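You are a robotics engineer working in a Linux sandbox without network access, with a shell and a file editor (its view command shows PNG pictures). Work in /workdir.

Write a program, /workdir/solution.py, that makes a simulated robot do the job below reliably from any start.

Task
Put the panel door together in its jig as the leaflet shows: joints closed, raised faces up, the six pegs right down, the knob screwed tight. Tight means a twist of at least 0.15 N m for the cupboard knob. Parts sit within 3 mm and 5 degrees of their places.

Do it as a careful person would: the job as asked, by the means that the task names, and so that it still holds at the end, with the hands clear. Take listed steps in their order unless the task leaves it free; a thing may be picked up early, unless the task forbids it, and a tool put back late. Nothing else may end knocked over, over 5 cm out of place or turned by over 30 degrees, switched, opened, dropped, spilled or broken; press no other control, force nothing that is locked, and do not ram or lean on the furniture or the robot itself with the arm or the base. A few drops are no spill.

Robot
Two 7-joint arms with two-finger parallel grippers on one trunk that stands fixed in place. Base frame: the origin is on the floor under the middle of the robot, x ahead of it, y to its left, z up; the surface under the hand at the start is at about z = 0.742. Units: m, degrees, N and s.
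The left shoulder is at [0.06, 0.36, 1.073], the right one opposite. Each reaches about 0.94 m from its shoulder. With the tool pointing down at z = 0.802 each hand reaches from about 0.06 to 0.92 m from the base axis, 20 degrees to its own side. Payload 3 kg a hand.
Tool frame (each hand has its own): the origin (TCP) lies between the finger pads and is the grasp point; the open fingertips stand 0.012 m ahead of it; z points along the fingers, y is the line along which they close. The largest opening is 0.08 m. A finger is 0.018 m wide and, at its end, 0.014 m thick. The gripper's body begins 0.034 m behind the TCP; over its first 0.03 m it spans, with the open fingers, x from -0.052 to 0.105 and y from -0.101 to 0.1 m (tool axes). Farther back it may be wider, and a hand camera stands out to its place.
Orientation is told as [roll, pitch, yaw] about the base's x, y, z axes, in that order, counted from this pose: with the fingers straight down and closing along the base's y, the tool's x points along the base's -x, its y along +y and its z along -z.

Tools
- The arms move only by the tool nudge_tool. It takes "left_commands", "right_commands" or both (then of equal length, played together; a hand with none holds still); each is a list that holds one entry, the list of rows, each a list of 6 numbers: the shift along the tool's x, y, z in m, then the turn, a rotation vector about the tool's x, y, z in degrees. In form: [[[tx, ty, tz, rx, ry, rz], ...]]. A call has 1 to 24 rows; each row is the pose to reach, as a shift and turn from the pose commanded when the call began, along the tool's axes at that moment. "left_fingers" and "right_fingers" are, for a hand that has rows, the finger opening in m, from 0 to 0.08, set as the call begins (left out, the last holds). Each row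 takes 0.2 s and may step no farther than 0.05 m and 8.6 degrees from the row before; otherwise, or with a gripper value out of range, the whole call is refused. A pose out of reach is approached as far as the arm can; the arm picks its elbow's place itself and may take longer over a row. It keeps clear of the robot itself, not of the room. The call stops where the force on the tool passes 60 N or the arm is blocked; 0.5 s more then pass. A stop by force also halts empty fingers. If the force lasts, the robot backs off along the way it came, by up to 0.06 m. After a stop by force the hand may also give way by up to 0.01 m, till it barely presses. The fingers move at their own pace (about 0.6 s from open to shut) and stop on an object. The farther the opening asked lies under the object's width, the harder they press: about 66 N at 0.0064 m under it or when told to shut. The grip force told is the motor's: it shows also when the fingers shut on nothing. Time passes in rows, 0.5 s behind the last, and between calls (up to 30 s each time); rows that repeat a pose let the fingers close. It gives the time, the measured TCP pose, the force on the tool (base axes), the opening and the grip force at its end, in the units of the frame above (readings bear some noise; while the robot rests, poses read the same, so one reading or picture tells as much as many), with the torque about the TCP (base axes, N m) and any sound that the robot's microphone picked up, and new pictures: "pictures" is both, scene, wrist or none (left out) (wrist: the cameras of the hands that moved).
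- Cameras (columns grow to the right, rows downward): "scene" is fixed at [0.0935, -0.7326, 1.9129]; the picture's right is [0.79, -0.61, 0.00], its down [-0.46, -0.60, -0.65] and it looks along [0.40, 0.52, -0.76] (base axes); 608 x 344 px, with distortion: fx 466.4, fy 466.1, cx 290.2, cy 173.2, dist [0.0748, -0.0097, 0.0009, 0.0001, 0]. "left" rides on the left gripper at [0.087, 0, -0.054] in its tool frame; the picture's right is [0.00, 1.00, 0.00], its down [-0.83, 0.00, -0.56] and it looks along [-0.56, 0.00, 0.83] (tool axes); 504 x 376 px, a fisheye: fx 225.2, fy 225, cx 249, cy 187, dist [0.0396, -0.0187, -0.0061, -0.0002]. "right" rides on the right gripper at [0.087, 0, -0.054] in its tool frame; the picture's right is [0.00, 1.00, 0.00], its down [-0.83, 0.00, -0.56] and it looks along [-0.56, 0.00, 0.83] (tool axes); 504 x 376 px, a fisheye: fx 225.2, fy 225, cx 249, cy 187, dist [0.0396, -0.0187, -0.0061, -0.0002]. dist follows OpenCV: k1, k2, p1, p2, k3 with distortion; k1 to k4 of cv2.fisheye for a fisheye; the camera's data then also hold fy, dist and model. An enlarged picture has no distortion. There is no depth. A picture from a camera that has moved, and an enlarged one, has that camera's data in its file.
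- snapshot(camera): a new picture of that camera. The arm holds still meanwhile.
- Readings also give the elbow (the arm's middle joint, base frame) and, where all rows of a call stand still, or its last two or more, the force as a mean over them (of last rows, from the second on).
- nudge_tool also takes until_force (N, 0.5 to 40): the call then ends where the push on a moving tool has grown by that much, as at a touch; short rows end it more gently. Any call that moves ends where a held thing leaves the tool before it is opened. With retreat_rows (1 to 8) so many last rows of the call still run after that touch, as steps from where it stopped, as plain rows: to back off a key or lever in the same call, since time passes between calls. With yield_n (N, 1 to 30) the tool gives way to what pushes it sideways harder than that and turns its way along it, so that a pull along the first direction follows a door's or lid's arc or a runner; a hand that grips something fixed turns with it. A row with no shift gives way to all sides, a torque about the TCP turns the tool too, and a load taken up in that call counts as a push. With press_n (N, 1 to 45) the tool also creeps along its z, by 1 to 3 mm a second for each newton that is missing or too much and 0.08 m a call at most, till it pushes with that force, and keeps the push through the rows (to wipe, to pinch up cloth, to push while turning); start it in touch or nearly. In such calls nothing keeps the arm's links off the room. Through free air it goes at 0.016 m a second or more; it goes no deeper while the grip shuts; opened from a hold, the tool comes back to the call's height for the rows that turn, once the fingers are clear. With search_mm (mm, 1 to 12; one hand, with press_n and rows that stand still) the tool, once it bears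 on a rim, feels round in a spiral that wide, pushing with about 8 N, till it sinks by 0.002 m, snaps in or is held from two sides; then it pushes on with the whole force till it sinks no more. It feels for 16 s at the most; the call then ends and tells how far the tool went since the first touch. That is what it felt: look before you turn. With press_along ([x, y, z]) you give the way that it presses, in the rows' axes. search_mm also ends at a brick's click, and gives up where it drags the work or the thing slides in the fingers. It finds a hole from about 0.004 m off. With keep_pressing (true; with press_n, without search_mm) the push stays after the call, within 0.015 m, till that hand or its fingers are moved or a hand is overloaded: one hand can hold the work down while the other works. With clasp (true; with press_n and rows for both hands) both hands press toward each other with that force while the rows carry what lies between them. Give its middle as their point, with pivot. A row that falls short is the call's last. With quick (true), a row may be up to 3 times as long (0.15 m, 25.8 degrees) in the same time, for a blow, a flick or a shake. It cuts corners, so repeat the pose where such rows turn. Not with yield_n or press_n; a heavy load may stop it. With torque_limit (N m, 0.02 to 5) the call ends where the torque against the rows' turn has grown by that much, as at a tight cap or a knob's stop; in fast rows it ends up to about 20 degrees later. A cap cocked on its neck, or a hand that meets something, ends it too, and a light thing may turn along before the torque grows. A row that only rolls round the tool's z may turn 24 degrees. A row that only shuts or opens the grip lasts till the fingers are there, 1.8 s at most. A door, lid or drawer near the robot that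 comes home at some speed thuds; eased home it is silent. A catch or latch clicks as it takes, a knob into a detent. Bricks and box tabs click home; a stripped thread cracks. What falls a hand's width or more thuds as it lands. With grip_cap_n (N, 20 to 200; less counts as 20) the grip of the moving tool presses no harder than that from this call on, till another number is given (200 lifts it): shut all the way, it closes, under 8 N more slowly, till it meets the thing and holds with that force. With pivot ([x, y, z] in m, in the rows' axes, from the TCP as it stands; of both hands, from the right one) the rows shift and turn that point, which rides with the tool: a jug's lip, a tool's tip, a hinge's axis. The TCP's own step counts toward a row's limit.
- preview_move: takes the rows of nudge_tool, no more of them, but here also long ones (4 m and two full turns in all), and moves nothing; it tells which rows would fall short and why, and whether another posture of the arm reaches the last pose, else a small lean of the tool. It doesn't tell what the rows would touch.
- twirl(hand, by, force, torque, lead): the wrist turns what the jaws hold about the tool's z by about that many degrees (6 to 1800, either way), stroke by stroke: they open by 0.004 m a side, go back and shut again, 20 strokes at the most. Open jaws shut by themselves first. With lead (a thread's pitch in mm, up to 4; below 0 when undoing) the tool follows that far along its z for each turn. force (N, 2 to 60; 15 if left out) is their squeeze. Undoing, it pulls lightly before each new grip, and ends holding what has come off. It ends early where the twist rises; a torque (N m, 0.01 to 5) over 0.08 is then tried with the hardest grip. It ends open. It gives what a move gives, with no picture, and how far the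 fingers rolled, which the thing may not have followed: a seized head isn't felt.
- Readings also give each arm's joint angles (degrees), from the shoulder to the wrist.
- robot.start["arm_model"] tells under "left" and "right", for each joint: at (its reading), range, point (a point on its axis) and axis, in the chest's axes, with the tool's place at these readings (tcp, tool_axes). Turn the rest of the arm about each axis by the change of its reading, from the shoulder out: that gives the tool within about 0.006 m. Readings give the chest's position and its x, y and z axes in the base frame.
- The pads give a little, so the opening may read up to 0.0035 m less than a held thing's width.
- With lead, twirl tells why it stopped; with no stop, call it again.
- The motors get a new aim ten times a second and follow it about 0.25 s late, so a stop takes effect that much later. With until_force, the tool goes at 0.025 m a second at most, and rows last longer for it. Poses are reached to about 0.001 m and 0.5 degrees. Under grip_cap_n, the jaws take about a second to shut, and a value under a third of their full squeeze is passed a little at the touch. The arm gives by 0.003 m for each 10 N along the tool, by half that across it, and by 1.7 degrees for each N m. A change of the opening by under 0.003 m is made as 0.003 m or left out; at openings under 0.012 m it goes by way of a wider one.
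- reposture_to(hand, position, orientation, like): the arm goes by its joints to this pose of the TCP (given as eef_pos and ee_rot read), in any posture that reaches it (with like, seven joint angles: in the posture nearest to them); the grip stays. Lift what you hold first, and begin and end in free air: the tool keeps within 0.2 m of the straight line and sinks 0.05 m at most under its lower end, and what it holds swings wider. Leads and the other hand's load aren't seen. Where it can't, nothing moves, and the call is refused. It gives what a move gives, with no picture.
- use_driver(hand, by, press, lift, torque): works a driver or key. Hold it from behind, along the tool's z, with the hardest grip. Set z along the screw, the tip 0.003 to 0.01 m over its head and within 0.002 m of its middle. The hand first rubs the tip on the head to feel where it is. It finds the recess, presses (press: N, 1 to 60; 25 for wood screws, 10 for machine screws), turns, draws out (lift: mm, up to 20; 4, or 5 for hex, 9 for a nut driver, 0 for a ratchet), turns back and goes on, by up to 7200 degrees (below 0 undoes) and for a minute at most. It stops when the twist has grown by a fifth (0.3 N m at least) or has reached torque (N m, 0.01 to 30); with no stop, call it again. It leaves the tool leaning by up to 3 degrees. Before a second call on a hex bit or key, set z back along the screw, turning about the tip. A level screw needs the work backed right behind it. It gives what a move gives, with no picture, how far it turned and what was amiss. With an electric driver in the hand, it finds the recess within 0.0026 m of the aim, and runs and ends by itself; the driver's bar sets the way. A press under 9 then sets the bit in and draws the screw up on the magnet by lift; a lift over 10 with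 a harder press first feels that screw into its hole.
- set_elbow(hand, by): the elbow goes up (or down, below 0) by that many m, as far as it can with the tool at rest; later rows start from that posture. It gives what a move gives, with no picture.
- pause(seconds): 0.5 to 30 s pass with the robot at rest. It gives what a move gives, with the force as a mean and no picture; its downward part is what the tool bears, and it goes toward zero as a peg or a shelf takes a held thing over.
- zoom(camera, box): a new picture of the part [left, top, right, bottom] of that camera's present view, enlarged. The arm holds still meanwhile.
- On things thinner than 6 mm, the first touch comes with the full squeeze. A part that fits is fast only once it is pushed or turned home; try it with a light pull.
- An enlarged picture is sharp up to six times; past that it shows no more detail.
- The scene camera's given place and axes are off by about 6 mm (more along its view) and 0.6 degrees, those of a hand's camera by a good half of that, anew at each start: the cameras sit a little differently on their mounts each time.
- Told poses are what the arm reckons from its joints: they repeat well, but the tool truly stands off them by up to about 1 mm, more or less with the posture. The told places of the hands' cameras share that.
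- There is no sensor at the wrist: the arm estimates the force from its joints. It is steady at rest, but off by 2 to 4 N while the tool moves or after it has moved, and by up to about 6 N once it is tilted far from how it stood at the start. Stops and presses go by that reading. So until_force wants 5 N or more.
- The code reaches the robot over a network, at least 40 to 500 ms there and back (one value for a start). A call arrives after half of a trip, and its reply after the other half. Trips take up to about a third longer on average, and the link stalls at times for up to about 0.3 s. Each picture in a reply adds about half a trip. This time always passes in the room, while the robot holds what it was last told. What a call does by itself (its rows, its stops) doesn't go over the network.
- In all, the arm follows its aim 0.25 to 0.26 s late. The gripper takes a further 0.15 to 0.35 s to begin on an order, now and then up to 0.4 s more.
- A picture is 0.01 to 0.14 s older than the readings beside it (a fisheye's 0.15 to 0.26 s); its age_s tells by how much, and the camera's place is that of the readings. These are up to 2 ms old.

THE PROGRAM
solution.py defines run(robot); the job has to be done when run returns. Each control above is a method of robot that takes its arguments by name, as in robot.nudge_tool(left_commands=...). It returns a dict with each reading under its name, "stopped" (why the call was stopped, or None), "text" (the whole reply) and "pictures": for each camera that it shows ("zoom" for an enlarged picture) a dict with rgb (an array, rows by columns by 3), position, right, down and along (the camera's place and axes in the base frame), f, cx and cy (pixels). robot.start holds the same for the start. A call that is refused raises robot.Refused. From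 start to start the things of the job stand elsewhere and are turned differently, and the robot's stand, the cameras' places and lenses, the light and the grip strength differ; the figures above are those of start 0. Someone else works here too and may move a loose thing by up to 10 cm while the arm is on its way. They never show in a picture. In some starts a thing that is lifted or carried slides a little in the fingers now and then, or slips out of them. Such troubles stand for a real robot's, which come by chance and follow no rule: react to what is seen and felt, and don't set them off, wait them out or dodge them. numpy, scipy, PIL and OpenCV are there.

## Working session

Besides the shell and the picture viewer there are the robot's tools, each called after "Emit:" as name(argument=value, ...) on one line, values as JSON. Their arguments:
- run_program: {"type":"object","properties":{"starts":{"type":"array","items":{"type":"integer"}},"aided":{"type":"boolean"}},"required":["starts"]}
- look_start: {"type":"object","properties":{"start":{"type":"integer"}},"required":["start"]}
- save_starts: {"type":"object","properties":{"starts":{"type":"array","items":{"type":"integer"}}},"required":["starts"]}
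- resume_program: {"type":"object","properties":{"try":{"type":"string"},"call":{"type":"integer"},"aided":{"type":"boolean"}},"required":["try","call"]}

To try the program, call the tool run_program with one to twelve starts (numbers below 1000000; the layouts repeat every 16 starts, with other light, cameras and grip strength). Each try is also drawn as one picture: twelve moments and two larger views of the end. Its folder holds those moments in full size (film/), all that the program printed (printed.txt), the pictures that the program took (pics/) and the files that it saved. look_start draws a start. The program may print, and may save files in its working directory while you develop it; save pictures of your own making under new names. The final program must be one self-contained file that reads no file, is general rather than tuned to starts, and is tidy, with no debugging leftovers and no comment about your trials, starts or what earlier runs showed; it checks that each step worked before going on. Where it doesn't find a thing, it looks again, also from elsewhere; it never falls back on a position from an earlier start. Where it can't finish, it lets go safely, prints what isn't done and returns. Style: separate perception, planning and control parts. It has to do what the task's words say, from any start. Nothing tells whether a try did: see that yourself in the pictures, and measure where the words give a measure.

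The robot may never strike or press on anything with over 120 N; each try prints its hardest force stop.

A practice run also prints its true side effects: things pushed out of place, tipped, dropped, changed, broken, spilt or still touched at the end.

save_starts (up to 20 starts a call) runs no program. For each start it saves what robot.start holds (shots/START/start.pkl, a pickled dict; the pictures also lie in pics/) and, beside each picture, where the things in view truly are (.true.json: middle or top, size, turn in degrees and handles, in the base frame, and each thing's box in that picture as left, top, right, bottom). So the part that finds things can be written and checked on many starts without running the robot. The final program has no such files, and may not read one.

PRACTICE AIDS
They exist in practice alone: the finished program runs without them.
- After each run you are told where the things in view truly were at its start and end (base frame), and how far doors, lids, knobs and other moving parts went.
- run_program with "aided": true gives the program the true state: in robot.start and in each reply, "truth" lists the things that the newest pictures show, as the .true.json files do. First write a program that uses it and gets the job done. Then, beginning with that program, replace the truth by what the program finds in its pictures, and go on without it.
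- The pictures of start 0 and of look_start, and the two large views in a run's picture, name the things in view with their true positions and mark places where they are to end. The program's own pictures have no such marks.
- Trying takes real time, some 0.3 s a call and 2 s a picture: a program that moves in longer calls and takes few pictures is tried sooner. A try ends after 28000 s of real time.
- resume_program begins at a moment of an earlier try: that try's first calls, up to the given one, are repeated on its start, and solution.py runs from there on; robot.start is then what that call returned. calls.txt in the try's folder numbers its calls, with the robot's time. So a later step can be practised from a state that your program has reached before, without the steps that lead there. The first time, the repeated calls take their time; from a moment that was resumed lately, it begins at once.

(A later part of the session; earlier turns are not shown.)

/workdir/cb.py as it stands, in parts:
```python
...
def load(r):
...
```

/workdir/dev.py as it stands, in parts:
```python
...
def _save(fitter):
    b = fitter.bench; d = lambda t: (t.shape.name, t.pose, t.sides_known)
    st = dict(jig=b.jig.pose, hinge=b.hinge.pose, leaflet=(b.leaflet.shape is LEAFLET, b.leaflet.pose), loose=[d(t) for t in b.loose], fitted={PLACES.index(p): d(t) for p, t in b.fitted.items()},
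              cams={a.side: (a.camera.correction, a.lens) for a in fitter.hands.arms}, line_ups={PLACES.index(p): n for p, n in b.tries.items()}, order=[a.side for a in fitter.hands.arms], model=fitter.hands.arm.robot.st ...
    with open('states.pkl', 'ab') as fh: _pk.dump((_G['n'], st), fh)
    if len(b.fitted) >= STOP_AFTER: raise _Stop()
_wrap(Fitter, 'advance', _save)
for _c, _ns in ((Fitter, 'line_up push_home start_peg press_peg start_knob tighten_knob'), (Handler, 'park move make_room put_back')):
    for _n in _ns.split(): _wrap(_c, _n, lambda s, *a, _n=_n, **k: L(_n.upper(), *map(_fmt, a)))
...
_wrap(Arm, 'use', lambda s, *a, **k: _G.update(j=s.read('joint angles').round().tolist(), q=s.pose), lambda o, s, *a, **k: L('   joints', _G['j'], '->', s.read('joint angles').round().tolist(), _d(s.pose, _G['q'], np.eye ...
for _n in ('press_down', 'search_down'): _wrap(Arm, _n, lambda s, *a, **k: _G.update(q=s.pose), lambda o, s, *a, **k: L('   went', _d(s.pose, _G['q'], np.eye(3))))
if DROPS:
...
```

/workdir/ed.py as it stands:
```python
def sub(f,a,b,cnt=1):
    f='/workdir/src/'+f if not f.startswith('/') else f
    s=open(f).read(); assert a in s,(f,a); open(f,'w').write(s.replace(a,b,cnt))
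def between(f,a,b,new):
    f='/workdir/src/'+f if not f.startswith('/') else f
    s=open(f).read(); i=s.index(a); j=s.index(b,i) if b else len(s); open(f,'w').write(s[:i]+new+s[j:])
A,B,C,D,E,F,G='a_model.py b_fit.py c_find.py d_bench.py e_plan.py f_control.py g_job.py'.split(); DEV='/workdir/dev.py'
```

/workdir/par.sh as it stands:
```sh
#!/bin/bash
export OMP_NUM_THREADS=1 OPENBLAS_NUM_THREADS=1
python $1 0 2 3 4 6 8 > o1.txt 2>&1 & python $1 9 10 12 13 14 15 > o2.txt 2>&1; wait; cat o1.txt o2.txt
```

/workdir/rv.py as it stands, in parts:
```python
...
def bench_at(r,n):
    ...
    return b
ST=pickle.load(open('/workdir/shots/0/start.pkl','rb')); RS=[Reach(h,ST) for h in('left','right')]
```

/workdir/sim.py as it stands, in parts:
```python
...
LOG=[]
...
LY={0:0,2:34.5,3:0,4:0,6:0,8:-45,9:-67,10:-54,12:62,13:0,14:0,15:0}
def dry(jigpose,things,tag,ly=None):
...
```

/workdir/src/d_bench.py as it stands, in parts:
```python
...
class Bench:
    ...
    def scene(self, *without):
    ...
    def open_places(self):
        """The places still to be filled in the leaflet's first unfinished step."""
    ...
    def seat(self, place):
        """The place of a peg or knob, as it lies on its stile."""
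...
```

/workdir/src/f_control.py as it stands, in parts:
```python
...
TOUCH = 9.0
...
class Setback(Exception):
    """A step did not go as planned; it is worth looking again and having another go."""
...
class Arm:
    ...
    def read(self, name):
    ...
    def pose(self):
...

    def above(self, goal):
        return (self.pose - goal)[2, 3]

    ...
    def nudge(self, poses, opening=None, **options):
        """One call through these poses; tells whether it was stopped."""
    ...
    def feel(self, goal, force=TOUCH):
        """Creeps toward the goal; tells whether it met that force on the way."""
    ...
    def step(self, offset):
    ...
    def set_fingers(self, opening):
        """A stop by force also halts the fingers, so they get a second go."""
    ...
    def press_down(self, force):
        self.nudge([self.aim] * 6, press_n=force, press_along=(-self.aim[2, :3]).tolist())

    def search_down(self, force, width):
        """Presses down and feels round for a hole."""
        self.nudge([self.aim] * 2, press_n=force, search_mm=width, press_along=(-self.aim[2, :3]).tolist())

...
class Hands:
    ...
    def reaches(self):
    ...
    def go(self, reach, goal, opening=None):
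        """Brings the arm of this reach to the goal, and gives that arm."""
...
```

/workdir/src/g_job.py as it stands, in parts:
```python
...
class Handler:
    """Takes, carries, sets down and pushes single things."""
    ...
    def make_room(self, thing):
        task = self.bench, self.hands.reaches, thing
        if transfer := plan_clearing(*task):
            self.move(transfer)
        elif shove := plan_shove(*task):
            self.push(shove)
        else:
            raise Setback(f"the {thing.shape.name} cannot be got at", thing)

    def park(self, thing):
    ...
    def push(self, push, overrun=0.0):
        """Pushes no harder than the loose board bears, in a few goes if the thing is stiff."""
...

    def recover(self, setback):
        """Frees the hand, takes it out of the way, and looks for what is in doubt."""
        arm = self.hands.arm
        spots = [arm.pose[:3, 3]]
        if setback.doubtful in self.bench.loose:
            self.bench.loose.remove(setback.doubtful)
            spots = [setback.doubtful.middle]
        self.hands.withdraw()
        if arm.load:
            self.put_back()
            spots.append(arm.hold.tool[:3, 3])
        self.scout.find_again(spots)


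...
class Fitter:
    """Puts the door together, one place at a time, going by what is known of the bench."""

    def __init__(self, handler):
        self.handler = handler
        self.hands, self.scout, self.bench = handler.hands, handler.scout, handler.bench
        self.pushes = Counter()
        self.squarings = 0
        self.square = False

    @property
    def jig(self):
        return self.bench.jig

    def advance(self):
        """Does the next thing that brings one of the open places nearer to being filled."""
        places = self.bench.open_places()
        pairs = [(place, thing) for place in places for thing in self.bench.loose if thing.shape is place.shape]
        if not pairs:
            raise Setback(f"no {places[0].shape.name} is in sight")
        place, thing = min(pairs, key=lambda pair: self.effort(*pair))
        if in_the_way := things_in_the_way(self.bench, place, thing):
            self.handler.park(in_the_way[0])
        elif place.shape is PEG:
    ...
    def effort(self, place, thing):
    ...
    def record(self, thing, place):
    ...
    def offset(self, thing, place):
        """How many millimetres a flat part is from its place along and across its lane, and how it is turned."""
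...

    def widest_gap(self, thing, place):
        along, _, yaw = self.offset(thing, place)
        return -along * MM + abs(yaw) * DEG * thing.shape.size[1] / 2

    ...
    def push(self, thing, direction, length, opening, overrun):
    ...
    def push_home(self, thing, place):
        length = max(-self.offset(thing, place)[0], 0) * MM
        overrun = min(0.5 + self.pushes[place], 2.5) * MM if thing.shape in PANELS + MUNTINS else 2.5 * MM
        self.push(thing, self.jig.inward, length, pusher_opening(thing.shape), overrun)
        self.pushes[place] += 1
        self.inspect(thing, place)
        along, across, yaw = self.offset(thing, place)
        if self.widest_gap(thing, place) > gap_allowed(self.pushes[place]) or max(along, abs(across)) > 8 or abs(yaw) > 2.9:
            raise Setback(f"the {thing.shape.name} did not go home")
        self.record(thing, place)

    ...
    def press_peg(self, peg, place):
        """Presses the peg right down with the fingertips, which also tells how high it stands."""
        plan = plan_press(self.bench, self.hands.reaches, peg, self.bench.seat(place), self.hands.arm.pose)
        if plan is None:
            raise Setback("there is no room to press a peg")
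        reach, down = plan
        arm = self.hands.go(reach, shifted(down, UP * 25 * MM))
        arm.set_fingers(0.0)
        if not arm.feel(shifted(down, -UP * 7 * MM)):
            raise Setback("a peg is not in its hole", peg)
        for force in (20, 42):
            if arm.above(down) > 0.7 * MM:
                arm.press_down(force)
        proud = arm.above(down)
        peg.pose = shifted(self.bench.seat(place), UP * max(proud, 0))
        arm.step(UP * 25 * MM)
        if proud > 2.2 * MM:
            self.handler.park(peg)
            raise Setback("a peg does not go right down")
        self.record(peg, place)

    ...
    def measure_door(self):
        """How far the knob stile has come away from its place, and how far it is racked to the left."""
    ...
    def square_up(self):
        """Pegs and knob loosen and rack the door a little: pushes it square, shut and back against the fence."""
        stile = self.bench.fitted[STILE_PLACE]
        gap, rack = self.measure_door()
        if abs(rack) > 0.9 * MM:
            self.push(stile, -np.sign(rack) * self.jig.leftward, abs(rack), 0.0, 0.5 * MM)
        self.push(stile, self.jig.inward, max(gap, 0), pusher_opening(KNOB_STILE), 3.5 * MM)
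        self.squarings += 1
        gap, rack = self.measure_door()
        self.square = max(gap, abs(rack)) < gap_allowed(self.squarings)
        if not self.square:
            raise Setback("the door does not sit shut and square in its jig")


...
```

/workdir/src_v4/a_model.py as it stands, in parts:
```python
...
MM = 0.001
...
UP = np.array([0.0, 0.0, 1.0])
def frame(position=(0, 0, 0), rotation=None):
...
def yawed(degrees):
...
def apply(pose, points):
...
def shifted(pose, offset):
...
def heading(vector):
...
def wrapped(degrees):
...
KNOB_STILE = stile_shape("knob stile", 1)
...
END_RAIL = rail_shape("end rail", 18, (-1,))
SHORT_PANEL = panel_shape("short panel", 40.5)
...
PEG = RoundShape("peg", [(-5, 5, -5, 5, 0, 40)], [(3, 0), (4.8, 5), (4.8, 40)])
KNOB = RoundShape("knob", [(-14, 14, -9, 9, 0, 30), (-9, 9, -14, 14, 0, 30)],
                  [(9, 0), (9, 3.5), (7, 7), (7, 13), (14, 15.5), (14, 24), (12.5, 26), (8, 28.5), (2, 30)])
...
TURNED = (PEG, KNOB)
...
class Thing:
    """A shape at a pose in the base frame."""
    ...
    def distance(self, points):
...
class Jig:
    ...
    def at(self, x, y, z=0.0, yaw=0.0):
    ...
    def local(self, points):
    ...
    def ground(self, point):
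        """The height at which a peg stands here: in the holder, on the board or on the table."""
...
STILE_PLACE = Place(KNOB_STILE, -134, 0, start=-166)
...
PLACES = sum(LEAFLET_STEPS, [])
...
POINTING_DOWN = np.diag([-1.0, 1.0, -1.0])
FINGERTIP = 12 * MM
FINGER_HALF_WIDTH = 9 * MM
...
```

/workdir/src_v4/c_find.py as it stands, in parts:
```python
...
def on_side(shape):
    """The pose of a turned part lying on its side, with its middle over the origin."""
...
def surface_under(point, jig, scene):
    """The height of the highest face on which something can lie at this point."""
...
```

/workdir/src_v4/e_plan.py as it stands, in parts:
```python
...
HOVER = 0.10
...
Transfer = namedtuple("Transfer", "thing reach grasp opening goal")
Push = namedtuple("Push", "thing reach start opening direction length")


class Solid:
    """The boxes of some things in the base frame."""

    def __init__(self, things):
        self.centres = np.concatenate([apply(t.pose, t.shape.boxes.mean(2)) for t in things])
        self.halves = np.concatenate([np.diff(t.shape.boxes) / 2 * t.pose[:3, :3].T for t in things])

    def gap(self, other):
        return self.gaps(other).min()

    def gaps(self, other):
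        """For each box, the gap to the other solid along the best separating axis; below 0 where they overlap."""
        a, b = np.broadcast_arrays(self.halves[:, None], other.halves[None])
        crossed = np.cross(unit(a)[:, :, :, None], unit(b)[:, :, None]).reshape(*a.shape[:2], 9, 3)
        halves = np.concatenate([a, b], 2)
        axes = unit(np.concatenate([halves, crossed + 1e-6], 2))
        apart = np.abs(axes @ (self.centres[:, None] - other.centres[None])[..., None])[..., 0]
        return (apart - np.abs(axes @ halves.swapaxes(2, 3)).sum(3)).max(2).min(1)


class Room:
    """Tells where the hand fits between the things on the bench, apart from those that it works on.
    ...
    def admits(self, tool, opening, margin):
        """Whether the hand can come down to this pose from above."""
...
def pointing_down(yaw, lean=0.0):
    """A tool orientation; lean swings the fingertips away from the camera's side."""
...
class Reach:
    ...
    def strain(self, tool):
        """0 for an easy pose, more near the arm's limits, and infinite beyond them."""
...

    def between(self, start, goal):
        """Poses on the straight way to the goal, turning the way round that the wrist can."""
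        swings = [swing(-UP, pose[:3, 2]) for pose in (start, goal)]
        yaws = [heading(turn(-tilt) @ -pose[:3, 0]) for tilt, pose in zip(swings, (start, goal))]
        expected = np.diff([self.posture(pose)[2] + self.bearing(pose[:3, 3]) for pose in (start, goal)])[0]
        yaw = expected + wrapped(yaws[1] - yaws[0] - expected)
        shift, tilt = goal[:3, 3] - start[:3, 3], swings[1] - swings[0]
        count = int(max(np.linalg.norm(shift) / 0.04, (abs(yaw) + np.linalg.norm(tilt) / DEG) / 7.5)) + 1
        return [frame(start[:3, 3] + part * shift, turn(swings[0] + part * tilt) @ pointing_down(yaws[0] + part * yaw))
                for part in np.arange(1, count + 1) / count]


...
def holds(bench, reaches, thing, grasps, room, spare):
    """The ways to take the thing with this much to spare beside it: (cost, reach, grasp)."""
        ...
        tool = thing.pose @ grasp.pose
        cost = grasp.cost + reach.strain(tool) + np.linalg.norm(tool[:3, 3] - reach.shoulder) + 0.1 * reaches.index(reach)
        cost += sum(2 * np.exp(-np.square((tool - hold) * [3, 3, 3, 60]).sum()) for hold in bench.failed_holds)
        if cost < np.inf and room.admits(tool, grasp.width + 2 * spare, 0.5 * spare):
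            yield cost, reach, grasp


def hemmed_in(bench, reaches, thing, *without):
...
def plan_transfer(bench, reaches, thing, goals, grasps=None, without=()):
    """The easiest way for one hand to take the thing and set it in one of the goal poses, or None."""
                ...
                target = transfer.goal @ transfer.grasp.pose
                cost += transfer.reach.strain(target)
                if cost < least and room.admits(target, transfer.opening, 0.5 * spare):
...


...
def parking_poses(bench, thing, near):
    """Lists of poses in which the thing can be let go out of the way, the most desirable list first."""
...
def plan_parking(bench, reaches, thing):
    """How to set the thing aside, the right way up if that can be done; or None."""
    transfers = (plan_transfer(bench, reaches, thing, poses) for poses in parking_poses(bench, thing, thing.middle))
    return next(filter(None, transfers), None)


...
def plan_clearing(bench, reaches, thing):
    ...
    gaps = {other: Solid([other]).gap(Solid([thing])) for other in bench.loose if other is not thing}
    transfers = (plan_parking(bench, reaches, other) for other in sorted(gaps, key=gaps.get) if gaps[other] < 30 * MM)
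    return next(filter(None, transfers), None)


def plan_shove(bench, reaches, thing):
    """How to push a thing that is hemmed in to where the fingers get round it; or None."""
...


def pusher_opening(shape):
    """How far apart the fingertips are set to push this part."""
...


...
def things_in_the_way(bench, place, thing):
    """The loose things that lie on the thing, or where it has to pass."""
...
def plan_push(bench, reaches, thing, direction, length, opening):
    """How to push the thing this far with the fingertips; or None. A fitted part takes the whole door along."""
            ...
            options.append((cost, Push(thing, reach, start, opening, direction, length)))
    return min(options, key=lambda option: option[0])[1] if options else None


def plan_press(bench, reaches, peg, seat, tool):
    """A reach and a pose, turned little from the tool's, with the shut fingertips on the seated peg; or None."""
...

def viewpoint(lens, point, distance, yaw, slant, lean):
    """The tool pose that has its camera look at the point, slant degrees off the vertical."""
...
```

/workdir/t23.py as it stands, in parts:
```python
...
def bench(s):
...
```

```bash
cd /workdir && python - <<'E'
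exec(open('ed.py').read())
sub(E,'''direction length")
''','''direction length")
Press = namedtuple("Press", "thing reach start shift")
''')
between(E,'def plan_shove','def pusher_opening','''def ways_out(bench, reaches, thing):
    """Directions and lengths, the shortest first, that bring a hemmed-in thing to where the fingers get round it."""
    others = Solid(bench.scene(thing))
    least_gap = min(others.gap(Solid([thing])), 3 * MM) - MM
    yaw = heading(thing.pose[:3, 2 if thing.toppled else 0])
    for length, way in itertools.product(np.array([25, 50, 75, 100]) * MM, (0, 90, 180, 270, 45, 135, 225, 315)):
        direction = yawed(yaw + way)[:, 0]
        path = [Thing(thing.shape, shifted(thing.pose, direction * part)) for part in np.linspace(0, length, 5)]
        end = path[-1]
        if (bench.jig.ground(end.middle + 20 * MM * direction) == bench.jig.ground(thing.middle)
                and others.gap(Solid(path)) > least_gap and not hemmed_in(bench, reaches, end, thing)):
            yield direction, length


def plan_shove(bench, reaches, thing):
    """How to push a hemmed-in thing clear; or None."""
    return first_of(plan_push(bench, reaches, thing, *way, 0.0) for way in ways_out(bench, reaches, thing))


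def plan_drag(bench, reaches, thing, tool):
    """How to draw a hemmed-in thing clear with the fingertips pressed on its top; or None."""
    if thing.shape in TURNED and not thing.toppled:
        return None
    column = thing.middle + UP * np.arange(40)[:, None] * MM
    top = column[thing.distance(column) < 0.5 * MM][-1]
    return first_of(plan_press(bench, reaches, thing, top, tool, direction * length)
                    for direction, length in ways_out(bench, reaches, thing))


''')
between(E,'def plan_press','def viewpoint','''def plan_press(bench, reaches, thing, point, tool, shift=0 * UP):
    """How to set the shut fingertips on this point of the thing, turning the tool little, and shift them; or None."""
    room, options = Room(bench, thing), []
    for reach, yaw, lean in itertools.product(reaches, range(-180, 180, 30), (0, 15, -15, -30, -40)):
        rotation = pointing_down(heading(tool[:3, 1]) - 90 + yaw, lean)
        start = frame(point - rotation @ [np.sign(lean) * FINGER_HALF_WIDTH, 0, FINGERTIP], rotation)
        stroke = [start, shifted(start, shift)]
        cost = max(map(reach.strain, stroke)) + abs(lean) / 15 + abs(yaw) / 300 + 2 * reaches.index(reach)
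        if cost < np.inf and all(room.admits(pose, 0.0, 3 * MM) for pose in stroke):
            options.append((cost, Press(thing, reach, start, shift)))
    return cheapest(options)


''')
sub(E,'''    return min(options, key=lambda option: option[0])[1] if options else None
''','''    return cheapest(options)
''')
sub(E,'''class Solid:''','''def first_of(plans):
    return next(filter(None, plans), None)


def cheapest(options):
    """The plan with the least cost among pairs of (cost, plan); None if there are none."""
    return min(options, key=lambda option: option[0], default=(0, None))[1]


class Solid:''')
sub(E,'''    transfers = (plan_transfer(bench, reaches, thing, poses) for poses in parking_poses(bench, thing, thing.middle))
    return next(filter(None, transfers), None)
''','''    return first_of(plan_transfer(bench, reaches, thing, poses) for poses in parking_poses(bench, thing, thing.middle))
''')
sub(E,'''    transfers = (plan_parking(bench, reaches, other) for other in sorted(gaps, key=gaps.get) if gaps[other] < 30 * MM)
    return next(filter(None, transfers), None)
''','''    return first_of(plan_parking(bench, reaches, other) for other in sorted(gaps, key=gaps.get) if gaps[other] < 30 * MM)
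''')
sub(F,'''    def search_down''','''    def drag(self, force, shift):
        """Presses down, and keeps that up while moving by the shift."""
        poses = [shifted(self.aim, shift * max(part, 0)) for part in np.linspace(-0.4, 1, 24)]
        self.nudge(poses, press_n=force, press_along=self.downward)

    def search_down''')
s=open('src/'+F).read().replace('press_along=(-self.aim[2, :3]).tolist()','press_along=self.downward'); open('src/'+F,'w').write(s)
sub(F,'''    def above(self''','''    @property
    def downward(self):
        """Straight down, in the tool's axes."""
        return (-self.aim[2, :3]).tolist()

    def above(self''')
sub(G,'''            self.push(shove)
''','''            self.push(shove)
        elif drag := plan_drag(*task, self.hands.arm.pose):
            self.drag(drag)
''')
sub(G,'''    def recover(self''','''    def touch(self, press):
        """Lowers the shut fingertips onto a thing; gives the arm."""
        arm = self.hands.go(press.reach, shifted(press.start, UP * 25 * MM))
        arm.set_fingers(0.0)
        if not arm.feel(shifted(press.start, -UP * 7 * MM)):
            raise Setback(f"the fingertips did not meet the {press.thing.shape.name}", press.thing)
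        return arm

    def drag(self, press):
        arm = self.touch(press)
        arm.drag(TOUCH, press.shift)
        press.thing.pose = shifted(press.thing.pose, press.shift)
        arm.step(UP * 40 * MM)

    def recover(self''')
between(G,'''        plan = plan_press(''','''        for force in (20, 42):''','''        head = apply(self.bench.seat(place), UP * PEG.height)
        press = plan_press(self.bench, self.hands.reaches, peg, head, self.hands.arm.pose)
        if press is None:
            raise Setback("there is no room to press a peg")
        arm = self.handler.touch(press)
''')
s=open('src/'+G).read().replace('arm.above(down)','arm.above(press.start)'); open('src/'+G,'w').write(s)
sub(G,'''        gap, rack = self.measure_door()
        if abs(rack) > 0.9 * MM:
            self.push(stile, -np.sign(rack) * self.jig.leftward, abs(rack), 0.0, 0.5 * MM)
        self.push(stile, self.jig.inward, max(gap, 0), pusher_opening(KNOB_STILE), 3.5 * MM)
''','''        _, rack = self.measure_door()
        if abs(rack) > 0.9 * MM:
            self.push(stile, -np.sign(rack) * self.jig.leftward, abs(rack), 0.0, 0.5 * MM)
        self.push(stile, self.jig.inward, self.way_home(stile, STILE_PLACE), pusher_opening(KNOB_STILE), 3 * MM)
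''')
sub(G,'''    def widest_gap(self''','''    def way_home(self, thing, place):
        return max(-self.offset(thing, place)[0], 0) * MM

    def widest_gap(self''')
sub(G,'''        length = max(-self.offset(thing, place)[0], 0) * MM
        overrun''','''        overrun''')
sub(G,'''self.push(thing, self.jig.inward, length, pusher''','''self.push(thing, self.jig.inward, self.way_home(thing, place), pusher''')
sub(DEV,"'park move make_room put_back'","'park move make_room put_back drag'")
sub(DEV,"for _n in ('press_down', 'search_down')","for _n in ('press_down', 'search_down', 'drag')")
E
cat > t46.py <<'E'
exec(open('/workdir/rv.py').read())
for r,n,sh in (('030_start127',348,SHORT_PANEL),('030_start121',180,END_RAIL)):
    b=bench_at(r,n); t=[t for t in b.loose if t.shape is sh][0]; t0=time.time()
    p=plan_drag(b,RS,t,frame([.5,0,1],POINTING_DOWN))
    print(p and (p.reach.side,b.jig.local(p.start[:3,3]),p.start[:3,:3].round(2),b.jig.pose[:3,:3].T@p.shift/MM),time.time()-t0)
E
python t46.py && python build.py dev resume=030_start127:348 stop=9
```

```text
('left', array([-101.43,  -59.75,   30.  ]), array([[-1.,  0.,  0.],
       [ 0.,  1.,  0.],
       [ 0.,  0., -1.]]), array([-25.  ,   0.04,   0.  ])) 0.4492316246032715
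('left', array([-103.31,  -21.83,   32.  ]), array([[-1.,  0.,  0.],
       [ 0.,  1.,  0.],
       [ 0.,  0., -1.]]), array([-24.83,   2.95,   0.  ])) 0.45464658737182617
```

Emit:
resume_program(try="030_start127", call=348)

```text
start 127: the program ran to its end; ended at 760 s after 56 calls; force stops 0; side effects: none; picture: runs/031_start127/film.png
truly, at the start (base frame, m): knob stile middle [0.498, 0.094, 0.765], turned -86.0 degrees; end rail middle [0.559, 0.179, 0.76], turned -4.0 degrees; lock rail middle [0.479, 0.513, 0.76], turned 162.0 degrees; end rail middle [0.633, 0.349, 0.76], turned -8.0 degrees; short raised panel middle [0.761, -0.115, 0.759], turned -86.0 degrees; short raised panel middle [0.666, -0.092, 0.759], turned -33.0 degrees; short muntin middle [0.518, -0.185, 0.76], turned -177.0 degrees; long raised panel middle [0.841, -0.267, 0.759], turned 127.0 degrees; long raised panel middle [0.681, -0.256, 0.759], turned -86.0 degrees; long muntin middle [0.606, -0.296, 0.76], turned -87.0 degrees; drawbore peg middle [0.696, 0.454, 0.772], turned -86.0 degrees; drawbore peg middle [0.699, 0.413, 0.772], turned -86.0 degrees; drawbore peg middle [0.712, 0.334, 0.77], turned 127.0 degrees; drawbore peg middle [0.746, 0.538, 0.77], turned -135.0 degrees; drawbore peg middle [0.835, 0.422, 0.743], turned 90.0 degrees; drawbore peg middle [0.744, 0.374, 0.772], turned -86.0 degrees
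truly, at the end (base frame, m): knob stile middle [0.498, 0.094, 0.765], turned -86.0 degrees; end rail middle [0.685, 0.238, 0.76], turned -86.0 degrees; lock rail middle [0.693, 0.128, 0.76], turned 94.0 degrees; end rail middle [0.704, -0.022, 0.76], turned 95.0 degrees; short raised panel middle [0.654, 0.182, 0.759], turned -86.0 degrees; short raised panel middle [0.726, 0.188, 0.759], turned 94.0 degrees; short muntin middle [0.689, 0.185, 0.76], turned -86.0 degrees; long raised panel middle [0.663, 0.047, 0.759], turned 94.0 degrees; long raised panel middle [0.734, 0.053, 0.759], turned -86.0 degrees; long muntin middle [0.699, 0.051, 0.76], turned -86.0 degrees; drawbore peg middle [0.696, 0.454, 0.772], turned -86.0 degrees; drawbore peg middle [0.699, 0.413, 0.772], turned -86.0 degrees; drawbore peg middle [0.712, 0.334, 0.77], turned 127.0 degrees; drawbore peg middle [0.746, 0.538, 0.77], turned -135.0 degrees; drawbore peg middle [0.835, 0.422, 0.743], turned 90.0 degrees; drawbore peg middle [0.744, 0.374, 0.772], turned -86.0 degrees
stopped early
fitted 9 calls 404 sim 759 real 109
```

```bash
cd /workdir && grep -v joints runs/031_start127/log.txt | cut -c1-200 | head -14; python build.py dev resume=030_start121:180 stop=3
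```

```text
[349 0s] LINE_UP short panel@[-101.4  -59.8    0. ] yaw -0.1 tilt 0 s0.00 ->(-94,77)
[349 0s] MAKE_ROOM short panel@[-101.4  -59.8    0. ] yaw -0.1 tilt 0 s0.00
[349 0s] DRAG 
[352 659s]    feel True left [-0.3  0.1 -7.1] F [-0.2 -0.8 -0.4]
[353 664s]     nudge_tool left  {'press_n': 9.0} F [6.2 0.9 8.9] 
[353 664s]    went [-21.8  -2.2   0. ] [-0.2 -0.4 -0. ]
[354 666s]    plan ('left', [0.0, 0.0, 18.0], 'lean', 0, 'open', 69, 'goal', [-175.0, 76.7, 0.0])
[357 670s]    refit short panel@[-127.1  -60.     0. ] yaw -0.2 tilt 0 s0.91 moved [-0.7 -0.3  0. ] [ 0.   0.  -0.1]
[359 674s]    feel False left [-0.1  0.2  0. ] F [ 0.4  0.4 -0.5]
[363 682s]    feel False left [ 0.7  0.4 -1.2] F [-1.7  0.3  2. ]
[368 690s]    refit short panel@[-175.2   76.7    0. ] yaw 0.3 tilt 0 s0.94 moved [-0.2 -0.1  0. ] [0.  0.  0.3]
[368 690s] PUSH_HOME short panel@[-175.2   76.7    0. ] yaw 0.3 tilt 0 s0.94 ->(-94,77)
[371 696s]    feel False left [-0.3 -0.4  0.4] F [-0.5 -0.1 -0.2]
[372 701s]    feel False left [-0.2  0.2  0. ] F [-2.2  0.4 -1.9]
```

Emit:
resume_program(try="030_start121", call=180)

```text
start 121: the program ran to its end; ended at 321 s after 29 calls; force stops 0; side effects: none; picture: runs/032_start121/film.png
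truly, at the start (base frame, m): knob stile middle [0.535, -0.022, 0.768], turned 136.0 degrees; end rail middle [0.539, 0.391, 0.763], turned 80.0 degrees; lock rail middle [0.531, 0.278, 0.763], turned -91.0 degrees; end rail middle [0.572, 0.171, 0.763], turned 110.0 degrees; short raised panel middle [0.68, -0.252, 0.762], turned -91.0 degrees; short raised panel middle [0.59, -0.251, 0.762], turned -91.0 degrees; short muntin middle [0.469, -0.321, 0.763], turned -7.0 degrees; long raised panel middle [0.738, -0.427, 0.762], turned 48.0 degrees; long raised panel middle [0.588, -0.385, 0.762], turned -91.0 degrees; long muntin middle [0.447, -0.464, 0.762], turned -132.0 degrees; drawbore peg middle [0.657, 0.363, 0.773], turned 81.0 degrees; drawbore peg middle [0.663, 0.28, 0.775], turned -91.0 degrees; drawbore peg middle [0.663, 0.238, 0.775], turned -91.0 degrees; drawbore peg middle [0.725, 0.38, 0.773], turned 37.0 degrees; drawbore peg middle [0.705, 0.279, 0.775], turned -91.0 degrees; drawbore peg middle [0.705, 0.237, 0.775], turned -91.0 degrees
truly, at the end (base frame, m): knob stile middle [0.435, 0.002, 0.768], turned 89.0 degrees; end rail middle [0.631, -0.153, 0.763], turned 89.0 degrees; lock rail middle [0.633, -0.003, 0.763], turned -91.0 degrees; end rail middle [0.634, 0.106, 0.763], turned -90.0 degrees; short raised panel middle [0.68, -0.252, 0.762], turned -91.0 degrees; short raised panel middle [0.59, -0.251, 0.762], turned -91.0 degrees; short muntin middle [0.469, -0.321, 0.763], turned -7.0 degrees; long raised panel middle [0.738, -0.427, 0.762], turned 48.0 degrees; long raised panel middle [0.588, -0.385, 0.762], turned -91.0 degrees; long muntin middle [0.447, -0.465, 0.762], turned -132.0 degrees; drawbore peg middle [0.657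, 0.363, 0.773], turned 81.0 degrees; drawbore peg middle [0.663, 0.28, 0.775], turned -91.0 degrees; drawbore peg middle [0.663, 0.238, 0.775], turned -91.0 degrees; drawbore peg middle [0.725, 0.38, 0.773], turned 37.0 degrees; drawbore peg middle [0.705, 0.279, 0.775], turned -91.0 degrees; drawbore peg middle [0.705, 0.237, 0.775], turned -91.0 degrees
stopped early
fitted 3 calls 209 sim 321 real 53
```

```bash
cd /workdir && grep -v joints runs/032_start121/log.txt | cut -c1-200 | head -24
```

```text
[181 0s] LINE_UP end rail@[-103.3  -21.8    0. ] yaw 173.2 tilt 0 s0.00 ->(-58,-130)
[181 0s] MAKE_ROOM end rail@[-103.3  -21.8    0. ] yaw 173.2 tilt 0 s0.00
[181 0s] DRAG 
[184 286s]    feel True left [ 0.9 -0.8 -7.1] F [-1.6 -1.7  0.9]
[185 291s]     nudge_tool right  {'press_n': 9.0} F [ 4.7 -1.4  8.6] 
[185 291s]    went [-21.1   2.8   0. ] [ 0.1 -0.4 -0.1]
[186 292s]    plan ('right', [44.0, 0.0, 17.0], 'lean', 0, 'open', 50, 'goal', [-90.0, -130.0, 0.0])
[189 295s]    refit end rail@[-126.2  -18.9    0. ] yaw 173.3 tilt 0 s0.86 moved [ 1.9 -0.   0. ] [0.  0.  0.1]
[191 298s]    feel False left [-0.3 -0.  -0.1] F [-0.2 -0.2  2.3]
[195 304s]    feel False left [-0.2 -0.2 -1.2] F [-0.5 -1.2  3.1]
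[200 309s]    refit lock rail@[-58.   20.5   0. ] yaw -0.6 tilt 0 s0.81 moved [-0.1  0.8  0. ] [ 0.   0.  -0.6]
[200 309s]    refit end rail@[ -89.9 -129.1    0. ] yaw -179.4 tilt 0 s0.90 moved [0.1 0.9 0. ] [0.  0.  0.6]
[200 309s] PUSH_HOME end rail@[ -89.9 -129.1    0. ] yaw -179.4 tilt 0 s0.90 ->(-58,-130)
[203 314s]    feel False left [-0.5 -0.  -0.3] F [-0.5 -0.1  0.6]
[204 317s]    feel True left [2.2 0.3 0.2] F [-2.6  0.6 -0.7]
[209 321s]    refit end rail@[ -57.9 -130.3    0. ] yaw 179.8 tilt 0 s0.80 moved [ 0.1 -1.2  0. ] [ 0.   0.  -0.7]
[209 321s] DONE end rail@[ -57.9 -130.3    0. ] yaw 179.8 tilt 0 s0.80
```

```bash
cd /workdir && cat sim.py; echo ------; cat sim2.py; echo -----; cat sim3.py
```

```text
# kinematic dry run of the job on known layouts
exec(open('/workdir/rv.py').read())
import random,traceback
class FakeRobot:
    class Refused(Exception): pass
    start=ST
    def twirl(s,**k): return {}
    set_elbow=reposture_to=twirl
LOG=[]
def L(*a): pass
def install():
    Arm.pose=property(lambda s: s.__dict__.get('aim',None) if 'aim' in s.__dict__ else frame(s.read('eef_pos'),POINTING_DOWN))
    Arm.opening=property(lambda s: s.__dict__.get('op',0.08))
    def nudge(s,poses,opening=None,**o):
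        prev=s.aim; z0=prev[2,3]
        for p in poses:
            assert np.linalg.norm((p-prev)[:3,3])<0.05 and np.linalg.norm(turn_vector(prev[:3,:3].T@p[:3,:3]))<8.6*DEG,'row too long'
            st,bend,roll=s.reach.posture(p)
            if st>0.995 or abs(roll)>162 or bend<-14 or st<.3: LOG.append(f'!reach {s.side} {st:.3f} {bend:.0f} {roll:.0f}')
            prev=p
        assert len(poses)<=24
        s.aim=poses[-1]; T[0]+=0.2*len(poses)+.7
        if opening is not None: s.op=opening if opening>0 or not s.__dict__.get('want') else s.want
        return 'until_force' in o and s.opening==0 and poses[-1][2,3]<z0-.02
    Arm.nudge=nudge; Arm.use=lambda s,*a,**k:None; Arm.look=lambda s,*a:[]
    g=Handler.grip
    def grip(s,t):
        for a in s.hands.arms: a.want=t.grasp.width
        lean=round(angle_between(t.grasp.pose[:3,2],-UP)*-np.sign(t.grasp.pose[2,0]))
        LOG.append(f"{t.thing.shape.name.replace(' ','')[:7]}:{t.reach.side[0]}{lean or ''}{'' if t.opening-t.grasp.width>.01 else '*'}")
        g(s,t)
        for a in s.hands.arms: a.want=None
    Handler.grip=grip
    m=Handler.move
    def move(s,t):
        LOG.append('PARK'); s.scout.last=t; m(s,t)
    Handler.move=move
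    Arm.screw=lambda *a:'tight'; Bench.refit_height=lambda *a:0
    pu=Handler.push
    Handler.push=lambda s,p,o=0:(o or LOG.append('SHOVE'),pu(s,p,o))
    sk=Fitter.start_knob
    def start_knob(s,k,p):
        ab=Arm.above; Arm.above=lambda *a:0.005
        try: sk(s,k,p)
        finally: Arm.above=ab
    Fitter.start_knob=start_knob; Bench.follow_door=lambda *a:True
    Scout.confirm=lambda s,*a:None
    def find_again(s,pts):
        b=s.hands.bench
        if b.missing():
            t=s.last; th=Thing(t.thing.shape,frame([*t.goal[:2,3],b.jig.level],yawed(heading(t.goal[:3,:3]@t.thing.shape.along)-heading(t.thing.shape.along)))); th.sides_known=True; b.loose.append(t.thing if th.shape in TURNED else th)
    Scout.find_again=find_again
    Bench.refit=lambda s,*a:True; Bench.follow_board=lambda s,*a:None
    globals()['refit_in_hand']=lambda t,*a:t
install(); T=[0]
LY={0:0,2:34.5,3:0,4:0,6:0,8:-45,9:-67,10:-54,12:62,13:0,14:0,15:0}
def dry(jigpose,things,tag,ly=None):
    LOG.clear(); T[0]=0; t0=time.time()
    hands=Hands(FakeRobot()); b=hands.bench=Bench(Jig(jigpose)); b.loose=[Thing(SH[n],p) for n,p in things]
    for t in b.loose: t.sides_known=True
    b.leaflet=Thing(LEAFLET,b.jig.at(0,LY[tag] if ly is None else ly)@LEAFLET_POSE)
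    if b.missing(): print(tag,'missing',[s.name for s in b.missing()])
    for sh in b.missing():
        t=Thing(sh,frame()); t.pose=sum(free_spots(b,t,b.jig.at(-100,-400)[:3,3]),[])[0]; t.sides_known=True; b.loose.append(t)
    f=Fitter(Handler(hands,Scout(hands))); ok=True
    try:
        for step in LEAFLET_STEPS:
            for k in range(30):
                places=[p for p in step if p not in b.fitted]
                if not places: break
                f.advance()
            else: raise Setback('loop')
        f.square_up()
    except Setback as e: LOG.append('SETBACK '+str(e)); ok=False
    except Exception: LOG.append(traceback.format_exc()[-700:]); ok=False
    out=[k if n==1 else f'{k}x{n}' for k,n in ((k,len(list(g))) for k,g in itertools.groupby(LOG,key=lambda x:x))]
    print(tag,'OK' if ok else 'FAIL',len(b.fitted),f'{T[0]:.0f}s cpu{time.time()-t0:.0f}',' '.join(out) if (not ok or not QUIET) else f"parks {LOG.count('PARK')} shoves {LOG.count('SHOVE')} reach {sum(x[0]=='!' for x in LOG)}",flush=True)
    return b
QUIET=False
if __name__=='__main__' and 'sim.py' in sys.argv[0]:
    for s in map(int,sys.argv[1:]): dry(*pickle.load(open(f'data/bench{s}.pkl','rb')),s)
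------
exec(open('/workdir/sim.py').read())
for s in map(int,sys.argv[1:]):
  for k in range(3):
    rng=np.random.default_rng(s*100+k)
    J,th=pickle.load(open(f'data/bench{s}.pkl','rb')); b=Bench(Jig(J)); b.loose=[Thing(SH[n],p) for n,p in th]; b.leaflet=Thing(LEAFLET,b.jig.at(0,LY[s])@LEAFLET_POSE)
    moved=0
    while moved<(0 if k==0 and s==15 else 5):
        t=b.loose[rng.integers(len(b.loose))]
        if t.tilt>1 or abs(t.pose[2,3]-b.jig.level)>.001: continue
        a=rng.uniform(0,7); u=Thing(t.shape,shifted(t.pose,rng.uniform(.04,.1)*np.array([np.cos(a),np.sin(a),0])))
        if t.shape in TURNED and rng.random()<.6: u.pose=frame(u.pose[:3,3],yawed(rng.uniform(0,360)))@on_side(t.shape)
        if b.jig.board.distance(u.middle[None]*[1,1,0]+UP*b.jig.level)[0]<1e-4 and Solid([u]).gap(Solid(b.scene(t)))>.003: t.pose=u.pose; moved+=1
    b=dry(J,[(t.shape.name,t.pose) for t in b.loose],f'{s}.{k}',LY[s]) if not globals().update(QUIET=True) else 0
    if len(b.fitted)<17: pickle.dump((b.jig.pose,b.leaflet.pose,[(t.shape.name,t.pose) for t in b.loose],{PLACES.index(p):(t.shape.name,t.pose) for p,t in b.fitted.items()}),open(f'data/fail{s}_{k}.pkl','wb'))
-----
src=open('/workdir/sim2.py').read().replace("for s in map(int,sys.argv[1:]):\n  for k in range(3):","for s,kk in (map(int,a.split('.')) for a in sys.argv[1:]):\n  for k in [kk]:")
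exec(src)
```

```bash
cd /workdir && cat > sim4.py <<'E'
exec(open('/workdir/sim.py').read())
QUIET=True
adv=Fitter.advance
dr=Handler.drag
Handler.drag=lambda s,p:(LOG.append('DRAG'),dr(s,p))
def advance(s):
    b=s.bench; places=b.open_places()
    pairs=[(p,t) for p in places for t in b.loose if t.shape is p.shape]
    p,t=min(pairs,key=lambda pr:s.effort(*pr))
    if p not in DONE and not t.toppled and not things_in_the_way(b,p,t):
        DONE.add(p)
        goal=b.jig.at(p.start or p.x,p.y,yaw=p.yaw); u=rng.uniform(.3,1)
        xy=(t.pose[:3,3]*(1-u)+goal[:3,3]*u)[:2]+rng.normal(0,.01,2)
        y0,y1=heading(t.pose[:3,0]),heading(goal[:3,0]); yaw=y0+u*(wrapped(2*(y1-y0))/2 if t.shape.reversible else wrapped(y1-y0))+rng.normal(0,8)
        way=frame()
        if t.shape in TURNED:
            yaw=rng.uniform(0,360)
            if t.shape is PEG or rng.random()<.6: way=on_side(t.shape)
        others=Solid(b.scene(t)); pose=None
        for r,a in [(0,0)]+[(r,a) for r in range(2,120,2) for a in rng.permutation(12)*30]:
            q=xy+r*MM*yawed(a)[:2,0]; q=np.array([*q,b.jig.level])
            z=surface_under(q,b.jig,b.scene(t))
            cand=frame([*q[:2],z],yawed(yaw))@way
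            if others.gap(Solid([Thing(t.shape,shifted(cand,UP*(1.5 if t.shape is not KNOB else 5)*MM))]))>0.2*MM: pose=cand; break
        if pose is not None:
            t.pose=pose; LOG.append(f"DROP[{t.shape.name} {b.jig.local(t.middle).round().tolist()} {wrapped(yaw-heading(b.jig.inward)):.0f}]")
    try: adv(s)
    except Setback as e:
        FAILS.append((str(e),LOG[-4:])); n=len(glob.glob('data/stuck*'))
        print('   STUCK',n,e,LOG[-4:],flush=True)
        pickle.dump((b.jig.pose,b.leaflet.pose,[(x.shape.name,x.pose) for x in b.loose],{PLACES.index(p):(x.shape.name,x.pose) for p,x in b.fitted.items()}),open(f'data/stuck{n}.pkl','wb'))
        t.pose=b.jig.at(p.x,p.y,p.z,p.yaw); s.record(t,p)
Fitter.advance=advance
for s in map(int,sys.argv[1:]):
  for k in range(int(__import__('os').environ.get('K0',0)),int(__import__('os').environ.get('K1',1))):
    rng=np.random.default_rng(s*100+k); DONE=set(); FAILS=[]
    dry(*pickle.load(open(f'data/bench{s}.pkl','rb')),f'{s}.{k}',LY[s]); print('    drags',LOG.count('DRAG'))
E
rm -f data/stuck*; timeout 3000 ./par.sh sim4.py | cut -c1-330
```

```text
0.0 OK 17 603s cpu52 parks 5 shoves 0 reach 0
    drags 0
2.0 OK 17 658s cpu69 parks 7 shoves 0 reach 0
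    drags 1
3.0 OK 17 701s cpu53 parks 7 shoves 1 reach 0
    drags 1
4.0 OK 17 589s cpu91 parks 6 shoves 0 reach 11
    drags 0
6.0 OK 17 603s cpu47 parks 5 shoves 0 reach 13
    drags 0
   STUCK 0 the fingers met something behind the knob ['DROP[peg [-127.0, 139.0, 25.0] -171]', 'peg:r35', 'DROP[knob [-200.0, -128.0, 13.0] 8]', 'SHOVE']
8.0 OK 17 582s cpu123 parks 4 shoves 1 reach 11
    drags 0
9.0 OK 17 630s cpu34 parks 5 shoves 1 reach 15
    drags 0
10.0 OK 17 598s cpu44 parks 5 shoves 0 reach 0
    drags 0
12.0 OK 17 637s cpu24 parks 6 shoves 0 reach 0
    drags 0
13.0 OK 17 615s cpu47 parks 7 shoves 0 reach 0
    drags 0
14.0 missing ['long muntin']
14.0 OK 17 599s cpu56 parks 4 shoves 0 reach 0
    drags 0
15.0 OK 17 625s cpu50 parks 6 shoves 0 reach 0
    drags 0
```

```bash
cd /workdir && python - <<'E'
s=open('sim4.py').read()
s=s.replace("print('    drags',LOG.count('DRAG'))","print('    drags',LOG.count('DRAG'),[(LOG[i-3:i+1],[x for x in LOG[i:i+20] if x[0]=='!'][1::4]) for i in range(len(LOG)) if LOG[i][0]=='!' and LOG[i-1][0]!='!'])")
open('sim4.py','w').write(s)
s=open('sim.py').read()
s=s.replace("poses[-1][2,3]<z0-.02","poses[-1][2,3]<z0-.028")
open('sim.py','w').write(s)
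E
export OMP_NUM_THREADS=1; (python sim4.py 4 9 > o1.txt 2>&1 & python sim4.py 6 8 > o2.txt 2>&1; wait); cat o1.txt o2.txt | cut -c1-900
```

```text
4.0 OK 17 589s cpu92 parks 6 shoves 0 reach 11
    drags 0 [(['DROP[peg [9.0, 132.0, 25.0] 50]', 'PARK', 'peg:l-70', '!reach left 0.467 -16 -61'], ['!reach left 0.462 -17 -53', '!reach left 0.381 -16 -21', '!reach left 0.410 -17 126']), (['!reach left 0.462 -17 -53', '!reach left 0.460 -16 -46', 'peg:l', '!reach left 0.384 -14 -20'], ['!reach left 0.382 -15 -20', '!reach left 0.428 -16 118']), (['peg:l', 'PARK', 'peg:l60', '!reach left 0.428 -16 118'], ['!reach left 0.410 -17 126'])]
9.0 OK 17 630s cpu33 parks 5 shoves 1 reach 15
    drags 0 [(['peg:l-70', 'PARK', 'peg:l-70*', '!reach left 0.541 -16 -34'], ['!reach left 0.531 -19 -34', '!reach left 0.499 -28 -29', '!reach left 0.471 -27 -20', '!reach left 0.454 -20 -19'])]
6.0 OK 17 603s cpu47 parks 5 shoves 0 reach 13
    drags 0 [(['peg:l', 'PARK', 'peg:l-70', '!reach left 0.501 -17 -43'], ['!reach left 0.492 -20 -41', '!reach left 0.469 -22 -26', '!reach left 0.418 -18 -42']), (['!reach left 0.465 -17 -21', 'PARK', 'peg:l-65', '!reach left 0.418 -16 -38'], ['!reach left 0.418 -18 -42'])]
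8.0 OK 17 652s cpu174 parks 5 shoves 2 reach 11
    drags 0 [(['peg:r-65', 'PARK', 'peg:l60', '!reach left 0.519 -15 118'], ['!reach left 0.508 -19 119', '!reach left 0.478 -27 130', '!reach left 0.463 -19 141'])]
```

```bash
cd /workdir && python - <<'E'
exec(open('ed.py').read())
sub(E,'''    def between(self, start, goal):''','''    def strain_from_above(self, tool):
        return max(self.strain(tool), self.strain(shifted(tool, UP * HOVER)))

    def between(self, start, goal):''')
sub(E,"cost = grasp.cost + reach.strain(tool) + np.linalg.norm(tool[:3, 3] - reach.shoulder) + 0.1 * reaches.index(reach)\n        cost += sum(","cost = grasp.cost + reach.strain_from_above(tool) + np.linalg.norm(tool[:3, 3] - reach.shoulder)\n        cost += 0.1 * reaches.index(reach)\n        cost += sum(")
sub(E,"cost += transfer.reach.strain(target)","cost += transfer.reach.strain_from_above(target)")
import pickle
print(pickle.load(open('shots/0/start.pkl','rb'))['arm_model']['left']['range'])
E
export OMP_NUM_THREADS=1; (python sim4.py 4 9 > o1.txt 2>&1 & python sim4.py 6 8 > o2.txt 2>&1; wait); cat o1.txt o2.txt | cut -c1-900; ./par.sh sim.py | cut -c1-220
```

```text
[[-164.0, 164.0], [-99.0, 99.0], [-164.0, 164.0], [6.0, 174.0], [-164.0, 164.0], [-33.0, 179.0], [-209.0, 119.0]]
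4.0 OK 17 587s cpu93 parks 6 shoves 0 reach 11
    drags 0 [(['DROP[peg [9.0, 132.0, 25.0] 50]', 'PARK', 'peg:l-70', '!reach left 0.467 -16 -61'], ['!reach left 0.462 -17 -53', '!reach left 0.381 -16 -21', '!reach left 0.410 -17 126']), (['!reach left 0.462 -17 -53', '!reach left 0.460 -16 -46', 'peg:l', '!reach left 0.384 -14 -20'], ['!reach left 0.382 -15 -20', '!reach left 0.428 -16 118']), (['peg:l', 'PARK', 'peg:l60', '!reach left 0.428 -16 118'], ['!reach left 0.410 -17 126'])]
9.0 OK 17 625s cpu34 parks 5 shoves 1 reach 15
    drags 0 [(['peg:l-70', 'PARK', 'peg:l-70*', '!reach left 0.541 -16 -34'], ['!reach left 0.531 -19 -34', '!reach left 0.499 -28 -29', '!reach left 0.471 -27 -20', '!reach left 0.454 -20 -19'])]
6.0 OK 17 603s cpu48 parks 5 shoves 0 reach 13
    drags 0 [(['peg:l', 'PARK', 'peg:l-70', '!reach left 0.501 -17 -43'], ['!reach left 0.492 -20 -41', '!reach left 0.469 -22 -26', '!reach left 0.418 -18 -42']), (['!reach left 0.465 -17 -21', 'PARK', 'peg:l-65', '!reach left 0.418 -16 -38'], ['!reach left 0.418 -18 -42'])]
8.0 OK 17 652s cpu182 parks 5 shoves 2 reach 11
    drags 0 [(['peg:r-65', 'PARK', 'peg:l60', '!reach left 0.519 -15 118'], ['!reach left 0.508 -19 119', '!reach left 0.478 -27 130', '!reach left 0.463 -19 141'])]
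0 OK 17 494s cpu19 lockrai:l endrail:l PARK longmun:l PARK shortpa:l endrail:l shortpa:l longpan:r longmun:r shortmu:r shortpa:r longpan:r knobsti:r peg:l10 peg:lx5 knob:r
2 OK 17 510s cpu16 PARK shortmu:l endrail:l lockrai:l PARK shortpa:l PARK knob:l endrail:l longpan:r shortpa:l10 longmun:l shortmu:l longpan:r20 shortpa:l knobsti:l peg:l10 peg:lx5 knob:l
3 OK 17 545s cpu15 endrail:l lockrai:l PARK shortmu:r PARK knob:r endrail:l10 longpan:r shortpa:r10 longmun:r shortmu:r10 shortpa:r10 longpan:r-20 knobsti:r peg:l-40 peg:l20x2 peg:lx3 knob:r
4 OK 17 493s cpu18 PARK peg:l endrail:l lockrai:l PARK shortmu:l endrail:l longpan:r shortpa:r shortmu:l longmun:r shortpa:r longpan:r knobsti:l peg:lx6 knob:l
6 OK 17 504s cpu17 endrail:l lockrai:l PARK shortmu:l endrail:l shortpa:r longpan:r shortmu:l longmun:r shortpa:r longpan:r knobsti:l-40 peg:lx5 peg:l40* knob:l
8 OK 17 510s cpu18 PARK knobsti:l endrail:l PARK shortmu:l lockrai:l endrail:l shortpa:r longpan:r shortmu:l longmun:r shortpa:r longpan:r knobsti:r peg:l10 peg:lx5 knob:r
9 OK 17 487s cpu17 endrail:l PARK knobsti:l lockrai:l endrail:l shortpa:r longpan:r shortmu:r longmun:r shortpa:r longpan:r knobsti:r-40 peg:l20 peg:lx5 knob:r
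10 OK 17 499s cpu16 endrail:l lockrai:l PARK shortmu:r endrail:l longpan:r shortpa:r shortmu:r longmun:r shortpa:r longpan:r knobsti:r peg:l20 peg:lx5 knob:r
12 OK 17 552s cpu19 PARK shortmu:l lockrai:l PARK peg:l endrail:l PARK shortpa:r PARK longmun:r endrail:l longpan:r shortpa:r longmun:r shortmu:l shortpa:r longpan:r knobsti:r peg:l20 peg:lx5 knob:r
13 OK 17 513s cpu17 endrail:l PARK endrail:lx2 PARK shortmu:l lockrai:l shortpa:r longpan:r shortmu:l longmun:r shortpa:r longpan:r knobsti:r peg:l20 peg:lx5 knob:r
14 missing ['long muntin']
14 OK 17 459s cpu17 endrail:l lockrai:l PARK shortpa:l endrail:l longpan:r shortpa:l shortmu:r longmun:r shortpa:r longpan:r knobsti:l peg:lx6 knob:l
15 OK 17 543s cpu32 PARK endrail:lx2 lockrai:l PARK shortpa:r endrail:l shortpa:r longpan:r longmun:r shortmu:r shortpa:r longpan:r-40 knobsti:r peg:l20 peg:lx4 PARK peg:l peg:l-70 knob:r
```

```bash
cd /workdir && python - <<'E'
exec(open('ed.py').read())
sub(E,'''    def strain_from_above(self, tool):
        return max(self.strain(tool), self.strain(shifted(tool, UP * HOVER)))

''','')
sub(E,"cost = grasp.cost + reach.strain_from_above(tool) + np.linalg.norm(tool[:3, 3] - reach.shoulder)\n        cost += 0.1 * reaches.index(reach)\n        cost += sum(","cost = grasp.cost + reach.strain(tool) + np.linalg.norm(tool[:3, 3] - reach.shoulder) + 0.1 * reaches.index(reach)\n        cost += sum(")
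sub(E,"cost += transfer.reach.strain_from_above(target)","cost += transfer.reach.strain(target)")
sub('/workdir/sim.py','bend<-14','bend<-30')
E
python build.py dev drops=0.1
```

```text
(no output)
```

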